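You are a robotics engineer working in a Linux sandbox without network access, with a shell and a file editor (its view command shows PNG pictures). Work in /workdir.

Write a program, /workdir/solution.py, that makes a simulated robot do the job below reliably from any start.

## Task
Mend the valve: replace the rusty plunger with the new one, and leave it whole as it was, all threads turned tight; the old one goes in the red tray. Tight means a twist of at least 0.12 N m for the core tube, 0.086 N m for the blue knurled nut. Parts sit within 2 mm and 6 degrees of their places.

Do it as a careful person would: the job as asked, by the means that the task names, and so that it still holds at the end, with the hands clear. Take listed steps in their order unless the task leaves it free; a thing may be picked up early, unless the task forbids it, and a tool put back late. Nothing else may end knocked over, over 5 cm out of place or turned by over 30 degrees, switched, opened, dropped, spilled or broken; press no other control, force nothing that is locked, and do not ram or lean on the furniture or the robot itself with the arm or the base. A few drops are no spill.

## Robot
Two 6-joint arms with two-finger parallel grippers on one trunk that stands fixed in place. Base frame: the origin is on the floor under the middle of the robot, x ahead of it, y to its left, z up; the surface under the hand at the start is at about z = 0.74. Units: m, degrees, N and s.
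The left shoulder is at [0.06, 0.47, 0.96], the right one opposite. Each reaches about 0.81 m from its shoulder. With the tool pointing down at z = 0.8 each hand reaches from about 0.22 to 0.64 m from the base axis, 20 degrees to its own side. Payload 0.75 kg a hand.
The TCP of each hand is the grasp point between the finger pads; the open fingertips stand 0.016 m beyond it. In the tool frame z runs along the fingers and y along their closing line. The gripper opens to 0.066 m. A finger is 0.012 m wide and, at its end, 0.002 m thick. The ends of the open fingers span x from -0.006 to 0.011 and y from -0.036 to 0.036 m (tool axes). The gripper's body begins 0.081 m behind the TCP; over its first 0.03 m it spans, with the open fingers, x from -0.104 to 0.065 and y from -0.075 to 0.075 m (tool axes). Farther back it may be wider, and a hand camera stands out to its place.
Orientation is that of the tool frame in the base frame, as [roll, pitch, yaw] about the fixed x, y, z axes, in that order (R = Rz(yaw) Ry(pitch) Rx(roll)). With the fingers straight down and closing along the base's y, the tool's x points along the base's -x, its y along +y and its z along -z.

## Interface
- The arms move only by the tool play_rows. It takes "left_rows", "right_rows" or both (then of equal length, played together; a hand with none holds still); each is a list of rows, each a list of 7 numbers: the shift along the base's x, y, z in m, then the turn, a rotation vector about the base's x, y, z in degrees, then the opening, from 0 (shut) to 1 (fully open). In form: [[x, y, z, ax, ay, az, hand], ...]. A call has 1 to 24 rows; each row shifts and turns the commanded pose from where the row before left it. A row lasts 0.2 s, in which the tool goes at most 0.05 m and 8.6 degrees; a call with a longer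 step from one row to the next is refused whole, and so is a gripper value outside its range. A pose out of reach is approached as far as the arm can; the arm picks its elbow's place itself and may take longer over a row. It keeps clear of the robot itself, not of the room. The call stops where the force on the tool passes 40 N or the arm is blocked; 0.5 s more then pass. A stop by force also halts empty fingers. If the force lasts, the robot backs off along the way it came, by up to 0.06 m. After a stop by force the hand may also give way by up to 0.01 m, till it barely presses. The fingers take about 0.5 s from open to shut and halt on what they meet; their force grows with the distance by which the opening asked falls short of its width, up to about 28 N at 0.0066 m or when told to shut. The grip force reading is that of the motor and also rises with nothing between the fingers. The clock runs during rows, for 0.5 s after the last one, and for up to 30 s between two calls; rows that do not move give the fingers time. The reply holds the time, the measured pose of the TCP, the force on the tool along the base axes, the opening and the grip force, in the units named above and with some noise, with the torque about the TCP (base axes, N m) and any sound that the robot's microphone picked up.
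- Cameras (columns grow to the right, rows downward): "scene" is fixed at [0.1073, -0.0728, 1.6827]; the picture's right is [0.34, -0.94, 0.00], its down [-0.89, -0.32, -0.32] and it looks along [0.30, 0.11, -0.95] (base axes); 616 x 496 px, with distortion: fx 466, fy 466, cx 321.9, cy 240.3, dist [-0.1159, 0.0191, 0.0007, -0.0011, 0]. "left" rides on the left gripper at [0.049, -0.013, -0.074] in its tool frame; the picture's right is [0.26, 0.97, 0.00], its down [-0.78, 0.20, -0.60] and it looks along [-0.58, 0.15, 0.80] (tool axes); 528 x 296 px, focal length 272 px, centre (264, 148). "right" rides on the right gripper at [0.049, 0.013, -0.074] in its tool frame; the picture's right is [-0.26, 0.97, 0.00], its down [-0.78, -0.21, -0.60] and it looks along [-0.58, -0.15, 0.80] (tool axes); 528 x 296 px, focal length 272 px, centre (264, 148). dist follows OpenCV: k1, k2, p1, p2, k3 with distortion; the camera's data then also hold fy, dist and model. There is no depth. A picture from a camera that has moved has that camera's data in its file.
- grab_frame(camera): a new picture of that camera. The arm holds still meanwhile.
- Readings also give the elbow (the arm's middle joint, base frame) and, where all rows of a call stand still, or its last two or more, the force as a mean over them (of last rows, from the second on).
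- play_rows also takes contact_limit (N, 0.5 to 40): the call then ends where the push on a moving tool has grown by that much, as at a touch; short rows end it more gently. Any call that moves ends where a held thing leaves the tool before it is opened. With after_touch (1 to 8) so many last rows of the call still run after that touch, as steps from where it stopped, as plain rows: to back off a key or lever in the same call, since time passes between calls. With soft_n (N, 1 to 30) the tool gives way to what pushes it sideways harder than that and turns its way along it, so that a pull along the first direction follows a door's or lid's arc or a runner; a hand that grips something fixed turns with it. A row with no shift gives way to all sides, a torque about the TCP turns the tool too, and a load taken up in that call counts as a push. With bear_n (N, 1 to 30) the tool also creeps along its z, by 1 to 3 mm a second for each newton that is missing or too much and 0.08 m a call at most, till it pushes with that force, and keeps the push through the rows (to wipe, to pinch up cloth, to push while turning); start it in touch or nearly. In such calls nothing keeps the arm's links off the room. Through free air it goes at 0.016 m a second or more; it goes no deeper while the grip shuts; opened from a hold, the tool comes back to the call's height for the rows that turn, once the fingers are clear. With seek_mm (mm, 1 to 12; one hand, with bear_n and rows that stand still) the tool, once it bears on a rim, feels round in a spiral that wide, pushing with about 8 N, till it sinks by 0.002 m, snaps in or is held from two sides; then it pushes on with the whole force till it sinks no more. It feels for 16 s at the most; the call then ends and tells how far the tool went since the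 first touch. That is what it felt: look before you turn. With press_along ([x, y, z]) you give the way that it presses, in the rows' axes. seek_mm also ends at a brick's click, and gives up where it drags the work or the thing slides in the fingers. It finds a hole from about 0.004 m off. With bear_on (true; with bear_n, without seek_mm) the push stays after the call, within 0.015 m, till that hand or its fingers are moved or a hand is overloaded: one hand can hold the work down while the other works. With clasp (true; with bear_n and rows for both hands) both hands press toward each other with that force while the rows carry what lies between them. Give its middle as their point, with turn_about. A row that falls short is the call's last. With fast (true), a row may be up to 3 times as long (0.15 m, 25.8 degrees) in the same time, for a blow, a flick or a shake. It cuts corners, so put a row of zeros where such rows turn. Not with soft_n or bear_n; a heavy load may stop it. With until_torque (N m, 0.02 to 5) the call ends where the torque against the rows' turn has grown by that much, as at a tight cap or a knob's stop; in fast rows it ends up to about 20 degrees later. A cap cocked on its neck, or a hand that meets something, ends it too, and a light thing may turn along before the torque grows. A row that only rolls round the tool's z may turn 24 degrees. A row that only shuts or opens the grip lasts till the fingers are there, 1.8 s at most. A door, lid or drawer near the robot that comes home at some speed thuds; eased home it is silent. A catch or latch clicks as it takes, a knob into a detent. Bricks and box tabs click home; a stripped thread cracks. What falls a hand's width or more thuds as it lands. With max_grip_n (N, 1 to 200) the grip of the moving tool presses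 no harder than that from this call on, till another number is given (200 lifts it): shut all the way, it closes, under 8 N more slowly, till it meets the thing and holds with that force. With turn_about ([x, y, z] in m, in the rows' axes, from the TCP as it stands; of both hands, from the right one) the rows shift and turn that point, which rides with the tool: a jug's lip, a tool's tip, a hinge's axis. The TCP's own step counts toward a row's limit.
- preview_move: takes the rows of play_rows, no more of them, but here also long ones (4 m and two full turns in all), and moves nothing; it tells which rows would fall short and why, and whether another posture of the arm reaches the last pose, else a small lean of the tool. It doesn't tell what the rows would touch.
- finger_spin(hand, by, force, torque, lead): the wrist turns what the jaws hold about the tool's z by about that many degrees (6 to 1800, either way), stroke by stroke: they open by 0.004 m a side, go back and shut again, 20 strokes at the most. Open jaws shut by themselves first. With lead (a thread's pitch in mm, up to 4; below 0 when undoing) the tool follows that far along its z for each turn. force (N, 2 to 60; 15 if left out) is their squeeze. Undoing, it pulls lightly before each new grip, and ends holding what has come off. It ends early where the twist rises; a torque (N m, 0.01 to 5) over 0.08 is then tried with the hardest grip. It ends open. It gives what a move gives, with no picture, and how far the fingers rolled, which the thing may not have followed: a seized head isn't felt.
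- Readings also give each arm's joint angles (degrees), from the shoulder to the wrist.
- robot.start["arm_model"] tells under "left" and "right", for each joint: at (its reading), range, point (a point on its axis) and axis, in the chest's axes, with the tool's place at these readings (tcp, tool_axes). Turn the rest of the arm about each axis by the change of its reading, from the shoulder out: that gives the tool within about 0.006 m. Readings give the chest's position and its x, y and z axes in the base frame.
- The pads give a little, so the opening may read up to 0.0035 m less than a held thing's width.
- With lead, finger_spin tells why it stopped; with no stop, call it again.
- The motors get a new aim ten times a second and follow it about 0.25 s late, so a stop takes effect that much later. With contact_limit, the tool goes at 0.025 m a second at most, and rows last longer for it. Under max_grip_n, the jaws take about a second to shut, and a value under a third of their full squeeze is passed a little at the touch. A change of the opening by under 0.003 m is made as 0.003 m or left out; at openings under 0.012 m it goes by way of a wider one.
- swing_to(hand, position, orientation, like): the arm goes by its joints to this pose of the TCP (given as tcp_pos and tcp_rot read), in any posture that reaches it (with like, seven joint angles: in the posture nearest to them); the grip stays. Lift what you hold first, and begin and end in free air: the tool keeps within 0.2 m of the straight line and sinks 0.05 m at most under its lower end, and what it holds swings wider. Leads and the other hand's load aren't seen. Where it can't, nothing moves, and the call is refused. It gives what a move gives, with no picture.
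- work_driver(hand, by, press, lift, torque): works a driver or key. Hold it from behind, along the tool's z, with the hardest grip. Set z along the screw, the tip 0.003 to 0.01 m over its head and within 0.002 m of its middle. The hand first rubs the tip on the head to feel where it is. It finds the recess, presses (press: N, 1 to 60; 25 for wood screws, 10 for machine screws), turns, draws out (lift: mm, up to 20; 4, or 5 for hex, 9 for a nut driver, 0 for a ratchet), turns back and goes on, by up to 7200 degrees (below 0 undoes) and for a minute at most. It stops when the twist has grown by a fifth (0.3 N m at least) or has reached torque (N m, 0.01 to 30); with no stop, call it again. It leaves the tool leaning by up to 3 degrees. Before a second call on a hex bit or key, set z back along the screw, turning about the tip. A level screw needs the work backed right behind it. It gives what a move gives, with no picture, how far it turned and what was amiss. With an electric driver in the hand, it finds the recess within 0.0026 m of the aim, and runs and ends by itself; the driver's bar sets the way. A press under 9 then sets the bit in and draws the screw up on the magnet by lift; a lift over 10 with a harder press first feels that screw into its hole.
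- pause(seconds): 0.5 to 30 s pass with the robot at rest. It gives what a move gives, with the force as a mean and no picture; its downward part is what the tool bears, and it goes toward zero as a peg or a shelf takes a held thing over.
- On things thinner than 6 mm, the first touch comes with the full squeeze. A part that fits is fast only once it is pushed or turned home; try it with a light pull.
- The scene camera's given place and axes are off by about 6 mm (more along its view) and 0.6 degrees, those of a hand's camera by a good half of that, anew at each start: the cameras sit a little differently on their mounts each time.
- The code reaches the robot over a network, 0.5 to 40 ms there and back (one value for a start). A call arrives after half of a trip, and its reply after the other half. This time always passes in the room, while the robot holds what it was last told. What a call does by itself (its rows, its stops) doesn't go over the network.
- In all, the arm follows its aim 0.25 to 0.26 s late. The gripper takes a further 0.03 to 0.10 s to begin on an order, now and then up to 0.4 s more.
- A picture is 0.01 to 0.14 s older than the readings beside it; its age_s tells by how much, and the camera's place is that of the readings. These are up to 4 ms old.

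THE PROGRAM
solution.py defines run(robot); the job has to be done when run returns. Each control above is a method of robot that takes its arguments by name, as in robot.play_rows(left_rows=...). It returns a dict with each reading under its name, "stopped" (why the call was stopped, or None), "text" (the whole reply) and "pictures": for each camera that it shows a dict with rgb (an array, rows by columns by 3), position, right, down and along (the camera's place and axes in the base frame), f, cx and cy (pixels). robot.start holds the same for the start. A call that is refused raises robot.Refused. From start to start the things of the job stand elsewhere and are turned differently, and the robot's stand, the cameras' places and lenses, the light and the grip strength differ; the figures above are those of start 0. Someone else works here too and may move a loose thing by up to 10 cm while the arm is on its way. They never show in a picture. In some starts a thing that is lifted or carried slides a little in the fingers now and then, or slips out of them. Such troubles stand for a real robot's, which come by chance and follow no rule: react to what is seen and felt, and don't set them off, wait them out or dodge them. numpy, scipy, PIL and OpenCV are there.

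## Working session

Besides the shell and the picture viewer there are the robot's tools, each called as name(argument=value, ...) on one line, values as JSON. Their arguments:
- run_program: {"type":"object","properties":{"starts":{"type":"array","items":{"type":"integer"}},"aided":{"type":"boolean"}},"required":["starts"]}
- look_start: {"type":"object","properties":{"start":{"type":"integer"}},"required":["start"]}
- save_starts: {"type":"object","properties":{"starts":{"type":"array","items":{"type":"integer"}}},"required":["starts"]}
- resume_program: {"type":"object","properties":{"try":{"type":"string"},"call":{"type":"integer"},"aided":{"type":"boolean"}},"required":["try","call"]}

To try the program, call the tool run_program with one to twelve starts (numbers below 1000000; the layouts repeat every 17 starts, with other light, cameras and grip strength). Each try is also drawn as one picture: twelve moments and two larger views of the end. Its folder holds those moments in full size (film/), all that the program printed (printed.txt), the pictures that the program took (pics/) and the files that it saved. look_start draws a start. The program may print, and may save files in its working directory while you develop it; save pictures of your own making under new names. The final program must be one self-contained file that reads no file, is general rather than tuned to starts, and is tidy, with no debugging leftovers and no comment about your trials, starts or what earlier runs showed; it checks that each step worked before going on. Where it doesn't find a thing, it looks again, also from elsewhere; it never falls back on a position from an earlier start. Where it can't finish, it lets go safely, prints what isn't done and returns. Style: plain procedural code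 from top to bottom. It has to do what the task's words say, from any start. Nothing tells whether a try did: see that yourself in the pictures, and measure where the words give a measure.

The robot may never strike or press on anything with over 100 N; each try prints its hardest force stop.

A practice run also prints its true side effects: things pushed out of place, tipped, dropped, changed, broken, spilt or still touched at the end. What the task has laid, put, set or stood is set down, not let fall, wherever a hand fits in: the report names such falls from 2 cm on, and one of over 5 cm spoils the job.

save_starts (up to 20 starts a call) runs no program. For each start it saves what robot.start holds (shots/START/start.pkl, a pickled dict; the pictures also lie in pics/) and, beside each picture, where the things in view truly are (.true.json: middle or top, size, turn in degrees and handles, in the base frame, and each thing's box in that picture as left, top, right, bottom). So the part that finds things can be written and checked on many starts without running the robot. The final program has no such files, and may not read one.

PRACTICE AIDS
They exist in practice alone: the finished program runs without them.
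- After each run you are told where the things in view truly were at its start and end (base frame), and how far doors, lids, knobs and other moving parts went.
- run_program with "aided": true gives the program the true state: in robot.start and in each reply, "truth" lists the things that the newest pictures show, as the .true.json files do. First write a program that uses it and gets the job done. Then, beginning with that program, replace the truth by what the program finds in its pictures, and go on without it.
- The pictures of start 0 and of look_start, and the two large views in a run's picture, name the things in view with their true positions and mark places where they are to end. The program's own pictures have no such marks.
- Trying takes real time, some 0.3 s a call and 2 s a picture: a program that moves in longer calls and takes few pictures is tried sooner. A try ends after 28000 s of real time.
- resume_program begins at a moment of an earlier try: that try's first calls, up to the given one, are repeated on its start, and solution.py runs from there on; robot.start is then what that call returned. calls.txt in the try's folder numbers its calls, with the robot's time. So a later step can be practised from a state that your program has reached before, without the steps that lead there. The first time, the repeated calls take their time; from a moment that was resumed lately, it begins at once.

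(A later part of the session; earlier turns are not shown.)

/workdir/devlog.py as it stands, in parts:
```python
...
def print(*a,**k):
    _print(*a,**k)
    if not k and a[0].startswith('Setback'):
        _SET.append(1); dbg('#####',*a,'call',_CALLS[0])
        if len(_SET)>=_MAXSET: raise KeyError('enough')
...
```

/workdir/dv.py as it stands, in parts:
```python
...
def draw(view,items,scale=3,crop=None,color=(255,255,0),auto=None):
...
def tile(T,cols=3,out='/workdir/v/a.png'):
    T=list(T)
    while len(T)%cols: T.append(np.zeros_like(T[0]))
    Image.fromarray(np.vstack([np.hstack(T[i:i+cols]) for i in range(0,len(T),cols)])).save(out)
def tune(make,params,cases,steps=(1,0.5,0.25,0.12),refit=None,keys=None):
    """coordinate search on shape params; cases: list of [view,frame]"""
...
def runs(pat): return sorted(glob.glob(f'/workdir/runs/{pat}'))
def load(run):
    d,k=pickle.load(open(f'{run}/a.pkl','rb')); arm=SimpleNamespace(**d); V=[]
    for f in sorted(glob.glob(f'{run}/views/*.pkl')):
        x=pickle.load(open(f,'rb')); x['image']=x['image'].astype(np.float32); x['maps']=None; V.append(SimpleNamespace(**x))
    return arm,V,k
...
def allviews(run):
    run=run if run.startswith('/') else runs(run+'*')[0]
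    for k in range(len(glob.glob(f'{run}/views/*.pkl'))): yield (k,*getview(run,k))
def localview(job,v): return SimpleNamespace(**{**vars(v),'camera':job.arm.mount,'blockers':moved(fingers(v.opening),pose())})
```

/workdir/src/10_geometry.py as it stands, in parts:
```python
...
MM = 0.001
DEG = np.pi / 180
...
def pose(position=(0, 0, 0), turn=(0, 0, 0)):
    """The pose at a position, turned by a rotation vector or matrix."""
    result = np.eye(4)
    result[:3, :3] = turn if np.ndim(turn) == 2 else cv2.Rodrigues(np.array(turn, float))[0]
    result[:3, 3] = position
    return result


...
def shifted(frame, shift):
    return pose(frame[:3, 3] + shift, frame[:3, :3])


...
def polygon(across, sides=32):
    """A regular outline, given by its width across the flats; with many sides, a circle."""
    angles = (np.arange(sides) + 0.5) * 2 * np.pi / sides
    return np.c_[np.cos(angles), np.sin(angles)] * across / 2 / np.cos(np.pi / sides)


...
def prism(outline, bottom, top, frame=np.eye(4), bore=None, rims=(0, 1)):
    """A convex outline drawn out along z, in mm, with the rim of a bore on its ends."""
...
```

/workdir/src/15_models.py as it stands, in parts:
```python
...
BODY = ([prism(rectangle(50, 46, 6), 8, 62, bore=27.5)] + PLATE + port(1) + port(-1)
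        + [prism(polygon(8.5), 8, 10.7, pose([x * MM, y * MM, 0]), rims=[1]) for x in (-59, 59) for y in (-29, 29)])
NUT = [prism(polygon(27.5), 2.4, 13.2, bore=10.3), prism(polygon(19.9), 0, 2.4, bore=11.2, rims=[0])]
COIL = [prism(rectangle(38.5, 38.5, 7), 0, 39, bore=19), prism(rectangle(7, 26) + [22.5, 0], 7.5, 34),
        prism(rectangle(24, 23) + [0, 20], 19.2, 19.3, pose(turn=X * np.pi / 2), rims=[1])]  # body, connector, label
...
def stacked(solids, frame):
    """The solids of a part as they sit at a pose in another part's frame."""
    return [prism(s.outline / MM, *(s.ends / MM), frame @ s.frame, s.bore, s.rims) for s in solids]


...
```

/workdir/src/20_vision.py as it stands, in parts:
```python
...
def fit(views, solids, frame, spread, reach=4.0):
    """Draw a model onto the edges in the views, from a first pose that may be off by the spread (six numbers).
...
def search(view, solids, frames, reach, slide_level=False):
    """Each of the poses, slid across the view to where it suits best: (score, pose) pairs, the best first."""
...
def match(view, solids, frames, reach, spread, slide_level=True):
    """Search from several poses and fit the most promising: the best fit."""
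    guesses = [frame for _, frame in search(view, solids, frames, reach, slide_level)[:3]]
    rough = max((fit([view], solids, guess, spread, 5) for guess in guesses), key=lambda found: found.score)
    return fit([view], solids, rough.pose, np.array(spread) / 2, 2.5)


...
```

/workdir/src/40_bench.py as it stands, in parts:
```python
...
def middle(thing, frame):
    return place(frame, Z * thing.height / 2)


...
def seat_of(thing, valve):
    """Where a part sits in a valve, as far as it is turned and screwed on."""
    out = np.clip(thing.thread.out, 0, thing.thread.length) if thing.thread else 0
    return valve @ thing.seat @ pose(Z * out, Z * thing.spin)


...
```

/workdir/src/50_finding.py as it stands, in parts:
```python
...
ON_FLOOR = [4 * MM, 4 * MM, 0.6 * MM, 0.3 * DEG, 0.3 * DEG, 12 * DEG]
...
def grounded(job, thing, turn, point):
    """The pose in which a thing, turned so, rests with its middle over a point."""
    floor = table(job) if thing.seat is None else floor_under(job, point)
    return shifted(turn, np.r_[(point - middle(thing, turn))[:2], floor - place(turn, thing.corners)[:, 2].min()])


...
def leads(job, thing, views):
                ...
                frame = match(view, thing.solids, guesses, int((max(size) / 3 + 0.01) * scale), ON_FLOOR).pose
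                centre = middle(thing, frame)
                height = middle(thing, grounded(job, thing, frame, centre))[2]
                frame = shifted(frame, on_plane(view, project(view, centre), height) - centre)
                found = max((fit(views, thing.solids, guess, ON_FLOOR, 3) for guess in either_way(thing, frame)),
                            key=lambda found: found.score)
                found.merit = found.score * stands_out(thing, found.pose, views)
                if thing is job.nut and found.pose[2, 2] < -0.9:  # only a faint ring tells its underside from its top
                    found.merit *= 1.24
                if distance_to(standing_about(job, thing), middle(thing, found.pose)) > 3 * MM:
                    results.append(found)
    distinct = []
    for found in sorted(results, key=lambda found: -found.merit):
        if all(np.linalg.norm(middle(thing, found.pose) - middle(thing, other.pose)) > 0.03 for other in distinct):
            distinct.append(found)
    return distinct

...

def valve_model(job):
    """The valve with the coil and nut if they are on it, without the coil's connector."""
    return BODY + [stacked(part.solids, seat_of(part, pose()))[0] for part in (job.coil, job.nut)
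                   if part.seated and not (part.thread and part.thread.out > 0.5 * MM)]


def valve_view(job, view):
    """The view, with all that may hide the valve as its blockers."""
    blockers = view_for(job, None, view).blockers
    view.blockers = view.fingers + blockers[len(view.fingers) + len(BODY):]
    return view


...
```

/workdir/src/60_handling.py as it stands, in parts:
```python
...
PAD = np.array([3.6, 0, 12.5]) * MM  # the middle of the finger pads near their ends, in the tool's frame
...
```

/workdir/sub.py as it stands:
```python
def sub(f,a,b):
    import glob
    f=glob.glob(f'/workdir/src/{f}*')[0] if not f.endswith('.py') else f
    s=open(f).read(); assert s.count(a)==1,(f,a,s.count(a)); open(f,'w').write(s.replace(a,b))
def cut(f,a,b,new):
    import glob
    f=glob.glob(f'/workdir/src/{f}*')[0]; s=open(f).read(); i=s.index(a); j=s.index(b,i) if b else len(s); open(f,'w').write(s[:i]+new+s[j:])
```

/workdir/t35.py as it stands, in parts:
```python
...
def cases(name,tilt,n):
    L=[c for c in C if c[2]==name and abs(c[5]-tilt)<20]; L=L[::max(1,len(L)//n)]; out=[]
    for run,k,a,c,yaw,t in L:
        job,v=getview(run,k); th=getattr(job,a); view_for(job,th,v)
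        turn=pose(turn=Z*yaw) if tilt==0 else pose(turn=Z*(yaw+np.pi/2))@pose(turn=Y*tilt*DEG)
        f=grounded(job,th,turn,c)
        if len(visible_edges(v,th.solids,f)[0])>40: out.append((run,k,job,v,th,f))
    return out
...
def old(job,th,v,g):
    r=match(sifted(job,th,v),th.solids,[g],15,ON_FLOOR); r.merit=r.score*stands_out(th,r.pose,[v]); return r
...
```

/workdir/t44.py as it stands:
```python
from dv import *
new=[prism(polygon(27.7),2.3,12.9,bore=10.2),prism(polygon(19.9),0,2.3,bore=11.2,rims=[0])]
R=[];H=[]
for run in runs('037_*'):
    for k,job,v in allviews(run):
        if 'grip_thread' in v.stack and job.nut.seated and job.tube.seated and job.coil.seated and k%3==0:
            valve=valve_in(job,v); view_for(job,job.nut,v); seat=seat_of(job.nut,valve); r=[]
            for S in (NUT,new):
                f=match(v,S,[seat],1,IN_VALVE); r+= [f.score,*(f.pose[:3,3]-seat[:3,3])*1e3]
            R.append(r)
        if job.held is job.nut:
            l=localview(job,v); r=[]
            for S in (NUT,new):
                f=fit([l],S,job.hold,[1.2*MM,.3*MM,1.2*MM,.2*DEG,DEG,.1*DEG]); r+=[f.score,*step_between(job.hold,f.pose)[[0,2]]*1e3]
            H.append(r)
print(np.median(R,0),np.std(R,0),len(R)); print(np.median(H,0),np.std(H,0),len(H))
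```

run_program(starts=[43,67,46,39,34,35,36,37,38,41,42,45], aided=true)

```text
start 43: the program ran to its end; ended at 1773 s after 1263 calls; force stops 0; side effects: none; picture: runs/045_start43/film.png
truly, at the start (base frame, m): new plunger middle [0.358, 0.055, 0.763], turned -42.0 degrees; black coil middle [0.425, 0.001, 0.834], turned -90.0 degrees; core tube middle [0.425, 0.005, 0.83], turned -90.0 degrees; blue knurled nut middle [0.425, 0.005, 0.86], turned -90.0 degrees; reject tray top [0.508, -0.123, 0.744], turned 121.0 degrees; plunger holder middle [0.395, -0.185, 0.75], turned -90.0 degrees; red tray middle [0.508, -0.123, 0.752], turned 121.0 degrees; red lead middle [0.333, -0.461, 0.745]; blue lead middle [0.363, -0.473, 0.746]
truly, at the end (base frame, m): black coil middle [0.425, 0.001, 0.834], turned -90.0 degrees; core tube middle [0.425, 0.005, 0.83], turned -107.0 degrees; blue knurled nut middle [0.425, 0.005, 0.86], turned 163.0 degrees; rusty plunger middle [0.51, -0.126, 0.767], turned -142.0 degrees; reject tray top [0.508, -0.123, 0.744], turned 121.0 degrees; red tray middle [0.508, -0.123, 0.752], turned 121.0 degrees; plunger holder middle [0.395, -0.185, 0.75], turned -90.0 degrees; red lead middle [0.333, -0.461, 0.745]; blue lead middle [0.363, -0.473, 0.746]; valve leaflet middle [0.739, -0.074, 0.873], turned -83.0 degrees; blue plug middle [0.386, -0.523, 0.747], turned -90.0 degrees; red plug middle [0.386, -0.569, 0.747], turned -90.0 degrees
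The valve is mended.

start 67: the program ran to its end; ended at 1422 s after 1099 calls; force stops 0; side effects: none; picture: runs/045_start67/film.png
truly, at the start (base frame, m): new plunger middle [0.397, 0.223, 0.747], turned -45.0 degrees; black coil middle [0.37, 0.16, 0.834], turned -45.0 degrees; core tube middle [0.368, 0.163, 0.83], turned -45.0 degrees; blue knurled nut middle [0.368, 0.163, 0.86], turned -45.0 degrees; plunger holder middle [0.481, 0.007, 0.75], turned -45.0 degrees; valve leaflet middle [0.591, 0.382, 0.873], turned -42.0 degrees; red tray middle [0.51, 0.122, 0.752], turned -93.0 degrees
truly, at the end (base frame, m): black coil middle [0.37, 0.16, 0.834], turned -45.0 degrees; core tube middle [0.368, 0.163, 0.83], turned 75.0 degrees; blue knurled nut middle [0.368, 0.163, 0.86], turned -50.0 degrees; rusty plunger middle [0.511, 0.121, 0.767], turned -45.0 degrees; reject tray top [0.51, 0.122, 0.744], turned -93.0 degrees; red tray middle [0.51, 0.122, 0.752], turned -93.0 degrees; plunger holder middle [0.481, 0.007, 0.75], turned -45.0 degrees; valve leaflet middle [0.591, 0.382, 0.873], turned -42.0 degrees
Setback: the nut has slid in the fingers
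The valve is mended.

start 46: the program ran to its end; ended at 1461 s after 1115 calls; force stops 0; side effects: none; picture: runs/045_start46/film.png
truly, at the start (base frame, m): new plunger middle [0.358, 0.293, 0.747], turned -89.0 degrees; black coil middle [0.425, 0.251, 0.834], turned -90.0 degrees; core tube middle [0.425, 0.255, 0.83], turned -90.0 degrees; blue knurled nut middle [0.425, 0.255, 0.86], turned -90.0 degrees; reject tray top [0.491, 0.087, 0.744], turned 96.0 degrees; plunger holder middle [0.395, 0.065, 0.75], turned -90.0 degrees; red tray middle [0.491, 0.087, 0.752], turned 96.0 degrees; red lead middle [0.333, -0.211, 0.745]; blue lead middle [0.363, -0.223, 0.746]; blue plug middle [0.386, -0.273, 0.747], turned -90.0 degrees; red plug middle [0.386, -0.319, 0.747], turned -90.0 degrees
truly, at the end (base frame, m): black coil middle [0.425, 0.251, 0.834], turned -89.0 degrees; core tube middle [0.425, 0.255, 0.83], turned 29.0 degrees; blue knurled nut middle [0.425, 0.255, 0.86], turned -85.0 degrees; rusty plunger middle [0.494, 0.084, 0.767], turned 122.0 degrees; reject tray top [0.491, 0.087, 0.744], turned 96.0 degrees; red tray middle [0.491, 0.087, 0.752], turned 96.0 degrees; plunger holder middle [0.395, 0.065, 0.75], turned -90.0 degrees; red plug middle [0.386, -0.319, 0.747], turned -90.0 degrees; blue plug middle [0.386, -0.273, 0.747], turned -90.0 degrees; valve leaflet middle [0.69, 0.208, 0.873], turned -102.0 degrees; blue lead middle [0.363, -0.223, 0.746]; red lead middle [0.333, -0.211, 0.745]
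Setback: the new plunger is not where it was
The valve is mended.

start 39: the program ran to its end; ended at 1381 s after 1072 calls; force stops 0; side effects: none; picture: runs/045_start39/film.png
truly, at the start (base frame, m): new plunger middle [0.349, 0.132, 0.771], turned 76.0 degrees; black coil middle [0.37, 0.16, 0.834], turned -45.0 degrees; core tube middle [0.368, 0.163, 0.83], turned -45.0 degrees; blue knurled nut middle [0.368, 0.163, 0.86], turned -45.0 degrees; reject tray top [0.53, 0.074, 0.744], turned 128.0 degrees; plunger holder middle [0.481, 0.007, 0.75], turned -45.0 degrees; valve leaflet middle [0.558, 0.388, 0.873], turned -31.0 degrees; red tray middle [0.53, 0.074, 0.752], turned 128.0 degrees; red lead middle [0.632, -0.232, 0.745]; blue lead middle [0.662, -0.219, 0.746]
truly, at the end (base frame, m): black coil middle [0.37, 0.16, 0.834], turned -45.0 degrees; core tube middle [0.368, 0.163, 0.83], turned 75.0 degrees; blue knurled nut middle [0.368, 0.163, 0.86], turned -31.0 degrees; rusty plunger middle [0.531, 0.072, 0.767], turned -44.0 degrees; reject tray top [0.53, 0.074, 0.744], turned 128.0 degrees; red tray middle [0.53, 0.074, 0.752], turned 128.0 degrees; plunger holder middle [0.481, 0.007, 0.75], turned -45.0 degrees; valve leaflet middle [0.558, 0.388, 0.873], turned -31.0 degrees
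The valve is mended.

start 34: the program ran to its end; ended at 1564 s after 1199 calls; force stops 1, the hardest at 46 N; side effects: none; picture: runs/045_start34/film.png
truly, at the start (base frame, m): new plunger middle [0.305, -0.085, 0.763], turned 8.0 degrees; black coil middle [0.425, 0.101, 0.834], turned -90.0 degrees; core tube middle [0.425, 0.105, 0.83], turned -90.0 degrees; blue knurled nut middle [0.425, 0.105, 0.86], turned -90.0 degrees; reject tray top [0.524, 0.091, 0.744], turned 9.0 degrees; plunger holder middle [0.395, -0.085, 0.75], turned -90.0 degrees; red tray middle [0.524, 0.091, 0.752], turned 9.0 degrees; red lead middle [0.333, -0.361, 0.745]; blue lead middle [0.363, -0.373, 0.746]
truly, at the end (base frame, m): black coil middle [0.425, 0.101, 0.834], turned -89.0 degrees; core tube middle [0.425, 0.105, 0.83], turned 24.0 degrees; blue knurled nut middle [0.425, 0.105, 0.86], turned -72.0 degrees; rusty plunger middle [0.526, 0.089, 0.767], turned -89.0 degrees; reject tray top [0.524, 0.091, 0.744], turned 9.0 degrees; red tray middle [0.524, 0.091, 0.752], turned 9.0 degrees; red lead middle [0.333, -0.361, 0.745]; blue lead middle [0.363, -0.373, 0.746]; plunger holder middle [0.395, -0.085, 0.75], turned -90.0 degrees; blue plug middle [0.386, -0.423, 0.747], turned -90.0 degrees; red plug middle [0.386, -0.469, 0.747], turned -90.0 degrees; valve leaflet middle [0.727, 0.028, 0.873], turned -96.0 degrees
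Setback: stopped in row 3 (left hand): the held thing left the tool; the commanded pose is now the measured one
Setback: stopped in row 4 (left hand): the held thing left the tool; the commanded pose is now the measured one
Setback: stopped in row 4 (left hand): the force on the tool passed its limit at 46 N (the readings are from after the stop); the commanded pose is now the measured one
The valve is mended.

start 35: the program ran to its end; ended at 1392 s after 1048 calls; force stops 0; side effects: none; picture: runs/045_start35/film.png
truly, at the start (base frame, m): new plunger middle [0.475, 0.166, 0.763], turned -125.0 degrees; black coil middle [0.375, 0.151, 0.834], turned -90.0 degrees; core tube middle [0.375, 0.155, 0.83], turned -90.0 degrees; blue knurled nut middle [0.375, 0.155, 0.86], turned -90.0 degrees; reject tray top [0.449, 0.016, 0.744], turned -129.0 degrees; plunger holder middle [0.345, -0.035, 0.75], turned -90.0 degrees; red tray middle [0.449, 0.016, 0.752], turned -129.0 degrees; red lead middle [0.283, -0.311, 0.745]; blue lead middle [0.313, -0.323, 0.746]; valve leaflet middle [0.673, 0.138, 0.873], turned -94.0 degrees
truly, at the end (base frame, m): black coil middle [0.375, 0.151, 0.834], turned -91.0 degrees; core tube middle [0.375, 0.155, 0.83], turned 43.0 degrees; blue knurled nut middle [0.375, 0.155, 0.86], turned -35.0 degrees; rusty plunger middle [0.448, 0.017, 0.767], turned -90.0 degrees; reject tray top [0.449, 0.016, 0.744], turned -129.0 degrees; red tray middle [0.449, 0.016, 0.752], turned -129.0 degrees; blue lead middle [0.313, -0.323, 0.746]; blue plug middle [0.336, -0.373, 0.747], turned -90.0 degrees; red lead middle [0.283, -0.311, 0.745]; red plug middle [0.336, -0.419, 0.747], turned -90.0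 degrees; valve leaflet middle [0.673, 0.138, 0.873], turned -94.0 degrees
Setback: the core tube is not where it was
The valve is mended.

start 36: the program ran to its end; ended at 1538 s after 1205 calls; force stops 0; side effects: none; picture: runs/045_start36/film.png
truly, at the start (base frame, m): new plunger middle [0.322, -0.045, 0.763], turned 172.0 degrees; black coil middle [0.375, 0.201, 0.834], turned -90.0 degrees; core tube middle [0.375, 0.205, 0.83], turned -90.0 degrees; blue knurled nut middle [0.375, 0.205, 0.86], turned -90.0 degrees; reject tray top [0.448, 0.064, 0.744], turned 149.0 degrees; plunger holder middle [0.345, 0.015, 0.75], turned -90.0 degrees; red tray middle [0.448, 0.064, 0.752], turned 149.0 degrees; red lead middle [0.283, -0.261, 0.745]; blue lead middle [0.313, -0.273, 0.746]; blue plug middle [0.336, -0.323, 0.747], turned -90.0 degrees
truly, at the end (base frame, m): black coil middle [0.375, 0.201, 0.834], turned -88.0 degrees; core tube middle [0.375, 0.205, 0.83], turned -32.0 degrees; blue knurled nut middle [0.375, 0.205, 0.86], turned 158.0 degrees; rusty plunger middle [0.449, 0.061, 0.767], turned -87.0 degrees; reject tray top [0.448, 0.064, 0.744], turned 149.0 degrees; red tray middle [0.448, 0.064, 0.752], turned 149.0 degrees; blue plug middle [0.336, -0.323, 0.747], turned -90.0 degrees; plunger holder middle [0.345, 0.015, 0.75], turned -90.0 degrees; red plug middle [0.336, -0.369, 0.747], turned -90.0 degrees; blue lead middle [0.313, -0.273, 0.746]; red lead middle [0.283, -0.261, 0.745]; valve leaflet middle [0.666, 0.244, 0.873], turned -81.0 degrees
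Setback: the nut has slid in the fingers
Setback: the nut has slid in the fingers
Setback: the nut has slid in the fingers
The valve is mended.

start 37: the program ran to its end; ended at 1442 s after 1092 calls; force stops 0; side effects: none; picture: runs/045_start37/film.png
truly, at the start (base frame, m): new plunger middle [0.307, 0.2, 0.763], turned 118.0 degrees; black coil middle [0.375, 0.201, 0.834], turned -90.0 degrees; core tube middle [0.375, 0.205, 0.83], turned -90.0 degrees; blue knurled nut middle [0.375, 0.205, 0.86], turned -90.0 degrees; reject tray top [0.446, 0.058, 0.744], turned 113.0 degrees; blue plug middle [0.336, -0.323, 0.747], turned -90.0 degrees; blue lead middle [0.313, -0.273, 0.746]; wiring chart middle [0.684, -0.395, 0.873], turned -90.0 degrees; red lead middle [0.283, -0.261, 0.745]
truly, at the end (base frame, m): black coil middle [0.375, 0.201, 0.834], turned -89.0 degrees; core tube middle [0.375, 0.205, 0.83], turned -66.0 degrees; blue knurled nut middle [0.375, 0.205, 0.86], turned -66.0 degrees; rusty plunger middle [0.446, 0.057, 0.767], turned -104.0 degrees; reject tray top [0.446, 0.058, 0.744], turned 113.0 degrees; red tray middle [0.446, 0.058, 0.752], turned 113.0 degrees; blue plug middle [0.336, -0.323, 0.747], turned -90.0 degrees; red plug middle [0.336, -0.369, 0.747], turned -90.0 degrees; plunger holder middle [0.345, 0.015, 0.75], turned -90.0 degrees; blue lead middle [0.313, -0.273, 0.746]; red lead middle [0.283, -0.261, 0.745]; valve leaflet middle [0.678, 0.197, 0.873], turned -99.0 degrees
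Setback: the nut is not where it was
The valve is mended.

start 38: the program ran to its end; ended at 2253 s after 1577 calls; force stops 0; side effects: none; picture: runs/045_start38/film.png
truly, at the start (base frame, m): new plunger middle [0.396, 0.103, 0.763], turned -76.0 degrees; black coil middle [0.425, 0.201, 0.834], turned -90.0 degrees; core tube middle [0.425, 0.205, 0.83], turned -90.0 degrees; blue knurled nut middle [0.425, 0.205, 0.86], turned -90.0 degrees; reject tray top [0.515, 0.015, 0.744], turned -90.0 degrees; plunger holder middle [0.395, 0.015, 0.75], turned -90.0 degrees; red tray middle [0.515, 0.015, 0.752], turned -90.0 degrees; red lead middle [0.333, -0.261, 0.745]; blue lead middle [0.363, -0.273, 0.746]; blue plug middle [0.386, -0.323, 0.747], turned -90.0 degrees; red plug middle [0.386, -0.369, 0.747], turned -90.0 degrees; valve leaflet middle [0.686, 0.196, 0.873], turned -93.0 degrees
truly, at the end (base frame, m): black coil middle [0.425, 0.201, 0.834], turned -89.0 degrees; core tube middle [0.425, 0.205, 0.83], turned 27.0 degrees; blue knurled nut middle [0.425, 0.205, 0.86], turned -44.0 degrees; rusty plunger middle [0.518, 0.015, 0.767], turned -57.0 degrees; reject tray top [0.515, 0.015, 0.744], turned -90.0 degrees; plunger holder middle [0.395, 0.015, 0.75], turned -90.0 degrees; valve leaflet middle [0.686, 0.196, 0.873], turned -93.0 degrees; red lead middle [0.333, -0.261, 0.745]; blue plug middle [0.386, -0.323, 0.747], turned -90.0 degrees; blue lead middle [0.363, -0.273, 0.746]; red plug middle [0.386, -0.369, 0.747], turned -90.0 degrees; red tray middle [0.515, 0.015, 0.752], turned -90.0 degrees
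Setback: the spring isn't in its place
Setback: the spring can't be taken the right way
Setback: stopped in row 3 (left hand): the held thing left the tool; the commanded pose is now the measured one
The valve is mended.

start 41: the program ran to its end; ended at 1554 s after 1154 calls; force stops 1, the hardest at 48 N; side effects: none; picture: runs/045_start41/film.png
truly, at the start (base frame, m): new plunger middle [0.236, -0.053, 0.763], turned 177.0 degrees; black coil middle [0.375, 0.051, 0.834], turned -90.0 degrees; core tube middle [0.375, 0.055, 0.83], turned -90.0 degrees; blue knurled nut middle [0.375, 0.055, 0.86], turned -90.0 degrees; reject tray top [0.459, -0.047, 0.744], turned 59.0 degrees; plunger holder middle [0.345, -0.135, 0.75], turned -90.0 degrees; red tray middle [0.459, -0.047, 0.752], turned 59.0 degrees; valve leaflet middle [0.697, -0.052, 0.873], turned -92.0 degrees; red lead middle [0.283, -0.411, 0.745]; blue lead middle [0.313, -0.423, 0.746]
truly, at the end (base frame, m): black coil middle [0.375, 0.051, 0.834], turned -89.0 degrees; core tube middle [0.375, 0.055, 0.83], turned -112.0 degrees; blue knurled nut middle [0.375, 0.055, 0.86], turned -62.0 degrees; rusty plunger middle [0.458, -0.047, 0.767], turned -91.0 degrees; reject tray top [0.459, -0.047, 0.744], turned 59.0 degrees; red tray middle [0.459, -0.047, 0.752], turned 59.0 degrees; plunger holder middle [0.345, -0.135, 0.75], turned -90.0 degrees; red lead middle [0.283, -0.411, 0.745]; blue lead middle [0.313, -0.423, 0.746]; blue plug middle [0.336, -0.473, 0.747], turned -90.0 degrees; red plug middle [0.336, -0.519, 0.747], turned -90.0 degrees; valve leaflet middle [0.697, -0.052, 0.873], turned -92.0 degrees
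Setback: stopped in row 2 (left hand): the held thing left the tool; the commanded pose is now the measured one
Setback: stopped in row 7 (left hand): the force on the tool passed its limit at 48 N (the readings are from after the stop); the commanded pose is now the measured one
Setback: stopped in row 4 (left hand): the held thing left the tool; the commanded pose is now the measured one
The valve is mended.

start 42: the program ran to its end; ended at 1304 s after 1007 calls; force stops 0; side effects: none; picture: runs/045_start42/film.png
truly, at the start (base frame, m): new plunger middle [0.434, 0.077, 0.763], turned 122.0 degrees; black coil middle [0.375, 0.151, 0.834], turned -90.0 degrees; core tube middle [0.375, 0.155, 0.83], turned -90.0 degrees; blue knurled nut middle [0.375, 0.155, 0.86], turned -90.0 degrees; reject tray top [0.465, -0.035, 0.744], turned -90.0 degrees; plunger holder middle [0.345, -0.035, 0.75], turned -90.0 degrees; red tray middle [0.465, -0.035, 0.752], turned -90.0 degrees; valve leaflet middle [0.706, 0.205, 0.873], turned -89.0 degrees; red lead middle [0.283, -0.311, 0.745]; blue lead middle [0.313, -0.323, 0.746]
truly, at the end (base frame, m): black coil middle [0.375, 0.151, 0.834], turned -89.0 degrees; core tube middle [0.375, 0.155, 0.83], turned 27.0 degrees; blue knurled nut middle [0.375, 0.155, 0.86], turned -55.0 degrees; rusty plunger middle [0.467, -0.034, 0.767], turned -121.0 degrees; reject tray top [0.465, -0.035, 0.744], turned -90.0 degrees; blue lead middle [0.313, -0.323, 0.746]; red lead middle [0.283, -0.311, 0.745]; blue plug middle [0.336, -0.373, 0.747], turned -90.0 degrees; plunger holder middle [0.345, -0.035, 0.75], turned -90.0 degrees; red plug middle [0.336, -0.419, 0.747], turned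 -90.0 degrees; red tray middle [0.465, -0.035, 0.752], turned -90.0 degrees; valve leaflet middle [0.706, 0.205, 0.873], turned -89.0 degrees
The valve is mended.

start 45: the program ran to its end; ended at 1679 s after 1290 calls; force stops 0; side effects: none; picture: runs/045_start45/film.png
truly, at the start (base frame, m): new plunger middle [0.456, 0.086, 0.763], turned -62.0 degrees; black coil middle [0.375, 0.051, 0.834], turned -90.0 degrees; core tube middle [0.375, 0.055, 0.83], turned -90.0 degrees; blue knurled nut middle [0.375, 0.055, 0.86], turned -90.0 degrees; reject tray top [0.449, -0.067, 0.744], turned 91.0 degrees; plunger holder middle [0.345, -0.135, 0.75], turned -90.0 degrees; red tray middle [0.449, -0.067, 0.752], turned 91.0 degrees
truly, at the end (base frame, m): black coil middle [0.375, 0.052, 0.834], turned -90.0 degrees; core tube middle [0.375, 0.055, 0.83], turned 15.0 degrees; blue knurled nut middle [0.375, 0.055, 0.86], turned -32.0 degrees; rusty plunger middle [0.45, -0.069, 0.767], turned -62.0 degrees; reject tray top [0.449, -0.067, 0.744], turned 91.0 degrees; red tray middle [0.449, -0.067, 0.752], turned 91.0 degrees; plunger holder middle [0.345, -0.135, 0.75], turned -90.0 degrees; red lead middle [0.283, -0.411, 0.745]; blue lead middle [0.313, -0.423, 0.746]; blue plug middle [0.336, -0.473, 0.747], turned -90.0 degrees; red plug middle [0.336, -0.519, 0.747], turned -90.0 degrees; valve leaflet middle [0.678, -0.028, 0.873], turned -88.0 degrees
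Setback: the spring is not where it was
Setback: the nut has slid in the fingers
Setback: the nut has slid in the fingers
Setback: the nut has slid in the fingers
The valve is mended.
```

```bash
cd /workdir; cat sb.sh lg.sh; for s in 67 36 45; do echo == $s; grep -E "= hold nut|> (take|insert|park|start_thread|shift|put_down|grasp) ?(nut)?|< grasp|#####" runs/045_start$s/dev.txt | sed 's/^ *//' | awk '/take nut/{f=1} f' | tail -32 | cut -c1-170; done
```

```text
#!/bin/bash
# sb.sh run [context]: what led to each setback
./lg.sh $1 '> survey' 5000 | grep -v -e '^ *!' -e '> take' -e '> fetch' -e '> refit' -e '> free_hand' -e '> rebuild' | grep -B${2:-7} "#####" | sed 's/^ *//; s/; the commanded pose is now the measured one//'
#!/bin/bash
# lg.sh run [from-pattern] [lines]
f=/workdir/runs/$1/dev.txt
sed -n "/${2:-survey}/,\$p" $f | grep -v '^ *\. ' | grep -v -e 'look ' -e settle -e '> lower' -e '= valve' -e '< grip_thread' -e 'shut_on.*True'| head -${3:-60} | cut -c1-150
== 67
> take nut <[-0.  0. 19.] z[   0    0 -100] y-150> call 859
> grasp nut <[-0.  0. 19.] z[   0    0 -100] y-150> call 859
< grasp <[-0.4 -0.2 18.4] z[   0    0 -100] y-150>
> insert  call 877
= hold nut True <[ 0.6 -0.2 18.4] z[-11   0 -99] y-150> chg [ 1.  -0.2  0.   0.   6.4  0. ]
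= hold nut True <[ 0.3 -0.2 18.7] z[ -10    0 -100] y-150> chg [-0.3  0.   0.3  0.  -0.8 -0. ]
##### Setback: the nut has slid in the fingers call 884
> park  call 886
= hold nut True <[-0.2 -0.2 19.1] z[  -7    0 -100] y-150> chg [-0.5 -0.1  0.4  0.  -1.5  0. ]
> put_down <[359.4  24.8 739.3] z[  0   0 100] y-45> call 890
> take nut <[-0.  0. 19.] z[   0    0 -100] y-150> call 916
> grasp nut <[-0.  0. 19.] z[   0    0 -100] y-150> call 916
< grasp <[-0.2 -0.3 17.9] z[  -1    0 -100] y-150>
> insert  call 936
= hold nut True <[-1.5 -0.3 19.3] z[  -3    0 -100] y-150> chg [-1.3 -0.3  1.4  0.   1.3  0. ]
= hold nut True <[-1.2 -0.3 18.8] z[  -4    0 -100] y-150> chg [ 0.3 -0.  -0.4 -0.   0.6  0. ]
> start_thread nut call 952
== 36
= hold nut True <[ 0.5 -1.  17.5] z[-11   0 -99] y-105> chg [ 0.5  0.   0.2 -0.1  6.2 -0. ]
##### Setback: the nut has slid in the fingers call 853
> park  call 855
= hold nut True <[-1.1 -0.9 18.4] z[   3    0 -100] y-105> chg [-1.5  0.1  0.9 -0.1 -7.8  0. ]
> put_down <[378.7 334.9 739.6] z[  0   0 100] y0> call 858
> take nut <[-0.  0. 19.] z[   0    0 -100] y165> call 887
> grasp nut <[-0.  0. 19.] z[   0    0 -100] y165> call 887
< grasp <[ 0.5 -0.7 18.4] z[  -1    0 -100] y165>
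> insert  call 907
= hold nut True <[ 1.3 -1.  18. ] z[-11   0 -99] y165> chg [ 0.8 -1.  -0.4 -0.1  5.9 -0. ]
= hold nut True <[ 1.4 -1.  17.6] z[-10   0 -99] y165> chg [ 0.1 -0.  -0.4 -0.1 -0.5  0. ]
##### Setback: the nut has slid in the fingers call 914
> park  call 916
= hold nut True <[ 0.7 -0.9 18.4] z[  -9    0 -100] y165> chg [-0.6  0.1  0.8 -0.1 -0.8  0. ]
> put_down <[378.7 334.9 739.6] z[  0   0 100] y90> call 919
> take nut <[-0.  0. 19.] z[   0    0 -100] y75> call 947
> grasp nut <[-0.  0. 19.] z[   0    0 -100] y75> call 947
< grasp <[ 0.2  0.3 18.2] z[   0    0 -100] y75>
> insert  call 965
= hold nut True <[ 1.3 -0.9 18.1] z[-11   0 -99] y75> chg [ 1.1 -0.9 -0.2 -0.1  6.  -0. ]
= hold nut True <[ 1.4 -0.9 17.8] z[ -10    0 -100] y75> chg [ 0.  -0.  -0.3 -0.1 -0.5  0. ]
##### Setback: the nut has slid in the fingers call 972
> park  call 974
= hold nut True <[ 0.8 -0.9 18.6] z[  -9    0 -100] y75> chg [-0.6  0.   0.8 -0.  -0.7  0. ]
> put_down <[378.7 334.9 739.6] z[  0   0 100] y180> call 977
> take nut <[-0.  0. 19.] z[   0    0 -100] y-15> call 1005
> grasp nut <[-0.  0. 19.] z[   0    0 -100] y-15> call 1005
< grasp <[-0.5  0.1 18.8] z[   0    0 -100] y-15>
> insert  call 1024
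= hold nut True <[ 0.4 -0.9 18.9] z[-10   0 -99] y-15> chg [ 0.9 -0.9  0.  -0.1  5.9 -0. ]
= hold nut True <[-0.2 -0.9 19.3] z[  -8    0 -100] y-15> chg [-0.5  0.   0.5 -0.1 -1.2  0. ]
> start_thread nut call 1040
== 45
= hold nut True <[ 1.5 -0.4 15.7] z[-12   0 -99] y-120> chg [ 0.6  0.1 -0.1 -0.   6.  -0. ]
##### Setback: the nut has slid in the fingers call 935
> park  call 937
= hold nut True <[ 0.8 -0.5 16.2] z[  -9    0 -100] y-120> chg [-0.7 -0.   0.5 -0.  -1.7  0. ]
> put_down <[387.5 194.1 739.2] z[  0   0 100] y-75> call 941
> take nut <[-0.  0. 19.] z[   0    0 -100] y-120> call 964
> grasp nut <[-0.  0. 19.] z[   0    0 -100] y-120> call 964
< grasp <[ 1.7  0.2 19.7] z[  -2    0 -100] y-120>
> insert  call 985
= hold nut True <[ 2.  -0.4 18.1] z[-12   0 -99] y-120> chg [ 0.3 -0.4 -1.5 -0.   6.  -0. ]
= hold nut True <[ 1.8 -0.4 18.2] z[-11   0 -99] y-120> chg [-0.2  0.   0.1 -0.  -0.7  0. ]
##### Setback: the nut has slid in the fingers call 992
> park  call 994
= hold nut True <[ 1.2 -0.5 18.8] z[  -9    0 -100] y-120> chg [-0.6 -0.1  0.6 -0.  -1.2 -0. ]
> put_down <[387.5 194.1 739.2] z[  0   0 100] y-75> call 998
> take nut <[-0.  0. 19.] z[   0    0 -100] y-120> call 1030
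> grasp nut <[-0.  0. 19.] z[   0    0 -100] y-120> call 1030
< grasp <[ 0.5  0.3 18. ] z[  -1    0 -100] y-120>
> insert  call 1046
= hold nut True <[ 1.8 -0.5 17.1] z[-11   0 -99] y-120> chg [ 1.2 -0.5 -0.9 -0.   6.  -0. ]
= hold nut True <[ 1.6 -0.4 17.2] z[ -10    0 -100] y-120> chg [-0.2  0.1  0.1 -0.  -0.7 -0. ]
##### Setback: the nut has slid in the fingers call 1052
> park  call 1054
= hold nut True <[ 1.1 -0.4 17.6] z[  -8    0 -100] y-120> chg [-0.5 -0.1  0.4 -0.  -1.1 -0. ]
> put_down <[387.5 194.1 739.2] z[  0   0 100] y-75> call 1057
> take nut <[-0.  0. 19.] z[   0    0 -100] y-120> call 1083
> grasp nut <[-0.  0. 19.] z[   0    0 -100] y-120> call 1083
< grasp <[-0.6 -0.7 17.6] z[   0    0 -100] y-120>
> insert  call 1105
= hold nut True <[ 0.5 -0.4 16.5] z[-10   0 -99] y-120> chg [ 1.1 -0.4 -1.1 -0.   5.5 -0. ]
= hold nut True <[ 0.3 -0.4 16.4] z[  -9    0 -100] y-120> chg [-0.1  0.  -0.  -0.  -0.8 -0. ]
> start_thread nut call 1120
```

```bash
cd /workdir && cat > t45.py <<'E'
from dv import *
T=[];CS=[]
for run in runs('045_*'):
    got=0
    for k,job,v in allviews(run):
        if job.held is job.nut and 'insert' in v.stack:
            l=localview(job,v); base=pose(job.hold[:3,3],Y*np.pi); sc=[]
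            for t in (-8,-4,0,4,8):
                g=pose(PAD,Y*t*DEG)@pose(-PAD)@base; g=search(l,NUT,[g],8)[0][1]; g=shifted(g,-Y*middle(job.nut,g)[1])
                f=fit([l],NUT,g,[1.2*MM,.3*MM,1.2*MM,.2*DEG,.1*DEG,.1*DEG]); sc.append(f.score)
                if t==0: f0=f
            CS.append([l,f0.pose])
            if got<1:
                print(run[-2:],k,np.array(sc),f0.pose[:3,3]*1e3); t=draw(l,[(NUT,f0.pose)],scale=3,auto=(320,300),color=(255,0,0)); cv2.putText(t,'%s %d'%(run[-2:],k),(5,20),0,.55,(0,0,0),2); T.append(t)
            got+=1
            if got>1: break
tile(T,6); pickle.dump(CS,open('/tmp/nuthand.pkl','wb'))
E
python t45.py
```

```text
34 98 [0.35 0.48 0.68 0.71 0.56] [-0.4  -0.07 18.77]
35 81 [0.36 0.54 0.67 0.75 0.58] [-0.75  0.16 19.49]
36 70 [0.28 0.47 0.52 0.63 0.46] [-0.45 -0.94 17.89]
37 80 [0.34 0.5  0.59 0.66 0.52] [-0.44 -0.   19.12]
38 149 [0.35 0.51 0.71 0.71 0.61] [ 0.38 -0.41 19.17]
39 77 [0.41 0.54 0.63 0.73 0.59] [ 0.14 -0.13 19.29]
41 86 [0.33 0.45 0.64 0.67 0.57] [-0.08 -0.36 17.97]
42 70 [0.33 0.52 0.63 0.69 0.53] [-0.2  -0.22 18.78]
43 75 [0.4  0.49 0.7  0.71 0.63] [-0.84  0.08 19.16]
45 79 [0.32 0.42 0.62 0.62 0.58] [ 0.47 -0.46 16.32]
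46 80 [0.33 0.5  0.61 0.72 0.53] [-0.4  -0.49 18.19]
67 77 [0.31 0.44 0.53 0.58 0.51] [-0.12 -0.23 18.67]
```

View /workdir/v/a.png

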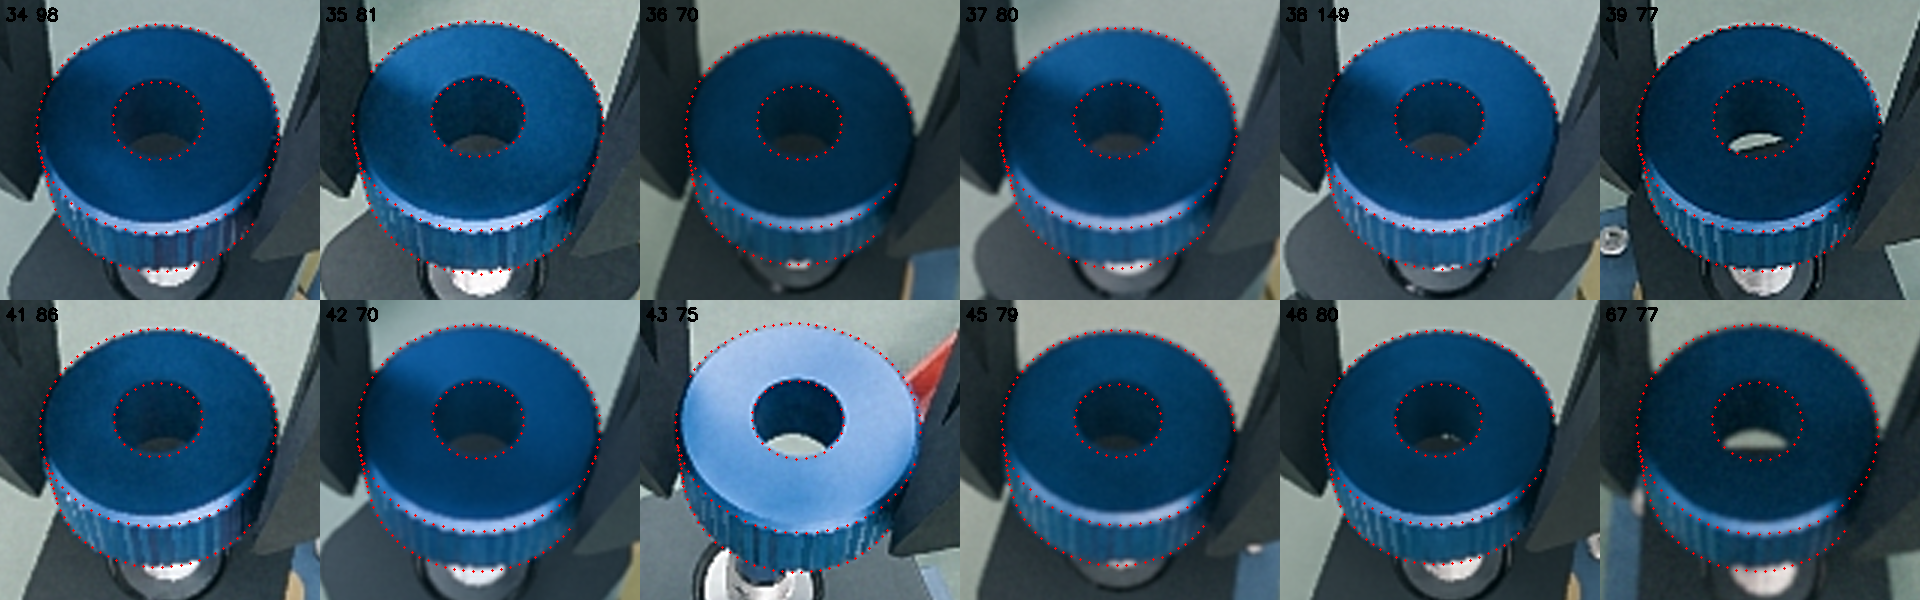

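```bash
cd /workdir && cat > t46.py <<'E'
from t35 import *
CS=pickle.load(open('/tmp/nuthand.pkl','rb'))
Ld=cases('nut',180,30); Lu=cases('nut',0,30)
def make(D=19.9,zb=2.3,W=27.8,zt=12.0,T=25.6,top=13.1,b=11.2,bt=10.2): return [prism(polygon(W),zb,zt),prism(polygon(T),zt,top,bore=bt,rims=[1]),prism(polygon(D),0,zb,bore=b,rims=[0])]
cs=[[v,old(job,th,v,f).pose] for run,k,job,v,th,f in Ld[::3]+Lu[::2]]; n=len(cs); cs+=CS[::2]
def refit(S):
    for i,c in enumerate(cs): c[1]=fit([c[0]],S,c[1],[2*MM,2*MM,.2*MM,.2*DEG,.2*DEG,DEG] if i<n else [1.2*MM,.3*MM,1.2*MM,.1*DEG,.1*DEG,.1*DEG],2.5).pose
refit(make()); p=tune(make,dict(D=19.9,zb=2.3,W=27.8,zt=12.0,T=25.6,b=11.2,bt=10.2),cs,refit=refit,steps=(.5,.25,.25,.12)); print(p)
S=make(**p)
for L,tl in ((Ld,180),(Lu,0)):
    R=[]
    for run,k,job,v,th,f in L:
        c=middle(th,old(job,th,v,f).pose); r=[]
        for turn in (pose(),pose(turn=Y*np.pi)):
            g=grounded(job,th,turn,c); ft=match(v,S,[g],5,ON_FLOOR); r.append(ft.score)
        R.append(r)
    R=np.array(R); print(tl,R.mean(0),np.percentile(R[:,1]/R[:,0],[0,10,50,90,100]))
for l,base in CS[::2]:
    sc=[]
    for t in (-8,-4,-2,0,2,4,8):
        g=pose(PAD,Y*t*DEG)@pose(-PAD)@base; g=search(l,S,[g],8)[0][1]; g=shifted(g,-Y*middle(job.nut,g)[1])
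        f=fit([l],S,g,[1.2*MM,.3*MM,1.2*MM,.2*DEG,.1*DEG,.1*DEG]); sc.append(f.score)
        if t==0: f0=f
    print(np.array(sc),f0.pose[:3,3]*1e3)
E
python t46.py
```

```text
{'D': 19.9, 'zb': 2.18, 'W': 27.8, 'zt': 12.0, 'T': 26.35, 'b': 11.32, 'bt': 10.32}
180 [0.71 0.82] [0.96 1.01 1.2  1.26 1.28]
0 [0.79 0.52] [0.55 0.59 0.63 0.75 0.77]
[0.47 0.51 0.66 0.79 0.75 0.6  0.53] [-0.71 -0.01 18.4 ]
[0.51 0.57 0.71 0.81 0.75 0.59 0.56] [-1.06  0.22 19.13]
[0.43 0.5  0.63 0.7  0.68 0.56 0.48] [-0.58 -0.99 17.15]
[0.48 0.53 0.66 0.73 0.69 0.56 0.49] [-0.84  0.06 18.8 ]
[0.52 0.55 0.69 0.82 0.81 0.66 0.57] [ 0.09 -0.39 18.76]
[0.5  0.52 0.68 0.79 0.73 0.58 0.55] [-0.03 -0.12 18.74]
[0.49 0.49 0.63 0.77 0.75 0.62 0.54] [-0.29 -0.34 17.42]
[0.5  0.55 0.69 0.78 0.72 0.57 0.51] [-0.48 -0.18 18.31]
[0.5  0.57 0.7  0.81 0.8  0.66 0.56] [-1.27  0.13 19.16]
[0.41 0.46 0.58 0.71 0.75 0.68 0.52] [ 0.05 -0.44 15.87]
[0.51 0.53 0.69 0.8  0.74 0.57 0.52] [-0.52 -0.5  17.53]
[0.42 0.44 0.54 0.65 0.64 0.52 0.48] [-0.5  -0.24 18.22]
```

```bash
cd /workdir && cat > e.py <<'E'
from sub import *
sub('15','NUT = [prism(polygon(27.5), 2.4, 13.2, bore=10.3), prism(polygon(19.9), 0, 2.4, bore=11.2, rims=[0])]','''NUT = [prism(polygon(27.8), 2.2, 12), prism(polygon(26.3), 12, 13.1, bore=10.3, rims=[1]),
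       prism(polygon(19.9), 0, 2.2, bore=11.3, rims=[0])]''')
sub('50','found.merit *= 1.24','found.merit *= 1.15')
cut('50','def valve_model','def valve_view','''def valve_model(job):
    """The valve with the coil and nut if they are on it, without the coil's connector."""
    parts = ((job.coil, COIL[:1]), (job.nut, NUT if job.nut.thread.out < 0.5 * MM else []))
    return BODY + [solid for part, solids in parts if part.seated for solid in stacked(solids, seat_of(part, pose()))]


''')
E
python e.py; sed -i 's/^new=.*/new=[prism(polygon(26.9), 1, 13.2, bore=10.4)]/' t44.py; python t44.py; ./sb.sh 045_start34 12
```

```text
[ 0.78  0.07 -0.24  1.39  0.66 -0.33 -0.    0.22] [0.04 0.21 0.29 0.49 0.05 0.24 0.27 0.48] 60
[ 0.73 -0.09 -1.13  0.68  0.06 -0.29] [0.11 0.66 1.03 0.09 0.59 0.83] 39
> in_valve spring call 326
= match fit 0.73 m0.00 n40 <[422.4  92.4 818.4] z[  0   0 100] y88>
< in_valve True
= best_hold spring 0 -> (0.1823, <[ 3.6  0.  20.5] z[   0    0 -100] y45>)
> grasp spring <[ 3.6  0.  20.5] z[   0    0 -100] y45> call 333
< lower 0.0004479
< grasp <[ 3.6  0.  20.4] z[   1    0 -100] y45>
> draw_up <[424.3  89.9 840.3] z[   0    1 -100] y133> 0.012 call 345
> park  call 352
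= hold spring True <[ 3.   0.1 20. ] z[   1    0 -100] y45> chg [-0.5  0.1 -0.4  0.  -0.1  0. ]
= is_clear  -> True
> put_down <[497.1 222.5 739.5] z[  0   0 100] y105> call 356
##### Setback: stopped in row 3 (left hand): the held thing left the tool call 359
--
= hold spring True <[ 3.4 -0.1 18.9] z[   0    0 -100] y150> chg [ 0.2 -0.1 -0.2  0.  -0.1  0. ]
< lower -0.0006571
> in_valve spring call 593
= match fit 0.73 m0.00 n38 <[422.4  92.3 817.9] z[  0   0 100] y-16>
< in_valve True
= best_hold core tube 2.793 -> (0.06443, <[-0.  0. 44.] z[   0    0 -100] y150>)
> grasp core tube <[-0.  0. 44.] z[   0    0 -100] y150> call 600
= convincing fit 0.62 m0.54 n125 <[317.2 176.4 739. ] z[ -1   0 100] y-15> -> True
= convincing fit 0.72 m0.64 n175 <[316.5 176.4 738.7] z[  0   0 100] y-16> -> True
< lower 0.0001676
< grasp <[ 0.1  0.1 44. ] z[   0    0 -100] y150>
> insert  call 621
##### Setback: stopped in row 4 (left hand): the held thing left the tool call 622
--
< recognise True
< hunt True
= best_hold core tube 2.793 -> (0.07601, <[-0.  0. 44.] z[   0    0 -100] y135>)
> grasp core tube <[-0.  0. 44.] z[   0    0 -100] y135> call 651
= convincing fit 0.67 m0.56 n135 <[314.2 172.2 738.3] z[  0   0 100] y-10> -> True
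= convincing fit 0.69 m0.60 n177 <[314.2 172.4 738. ] z[  0   0 100] y-10> -> True
< lower 0.000266
< grasp <[-0.5 -0.1 44.1] z[   0    0 -100] y135>
> insert  call 674
= hold core tube True <[-0.4 -0.  42. ] z[   1    0 -100] y135> chg [ 0.1 -0.  -2.  -0.1 -0.4 -0. ]
= hold core tube True <[-0.4  0.  41.6] z[   2    0 -100] y135> chg [-0.   0.  -0.4 -0.1 -0.4 -0. ]
< lower 0.008158
##### Setback: stopped in row 4 (left hand): the force on the tool passed its limit at 46 N (the readings are from after the stop); the commanded pose
```

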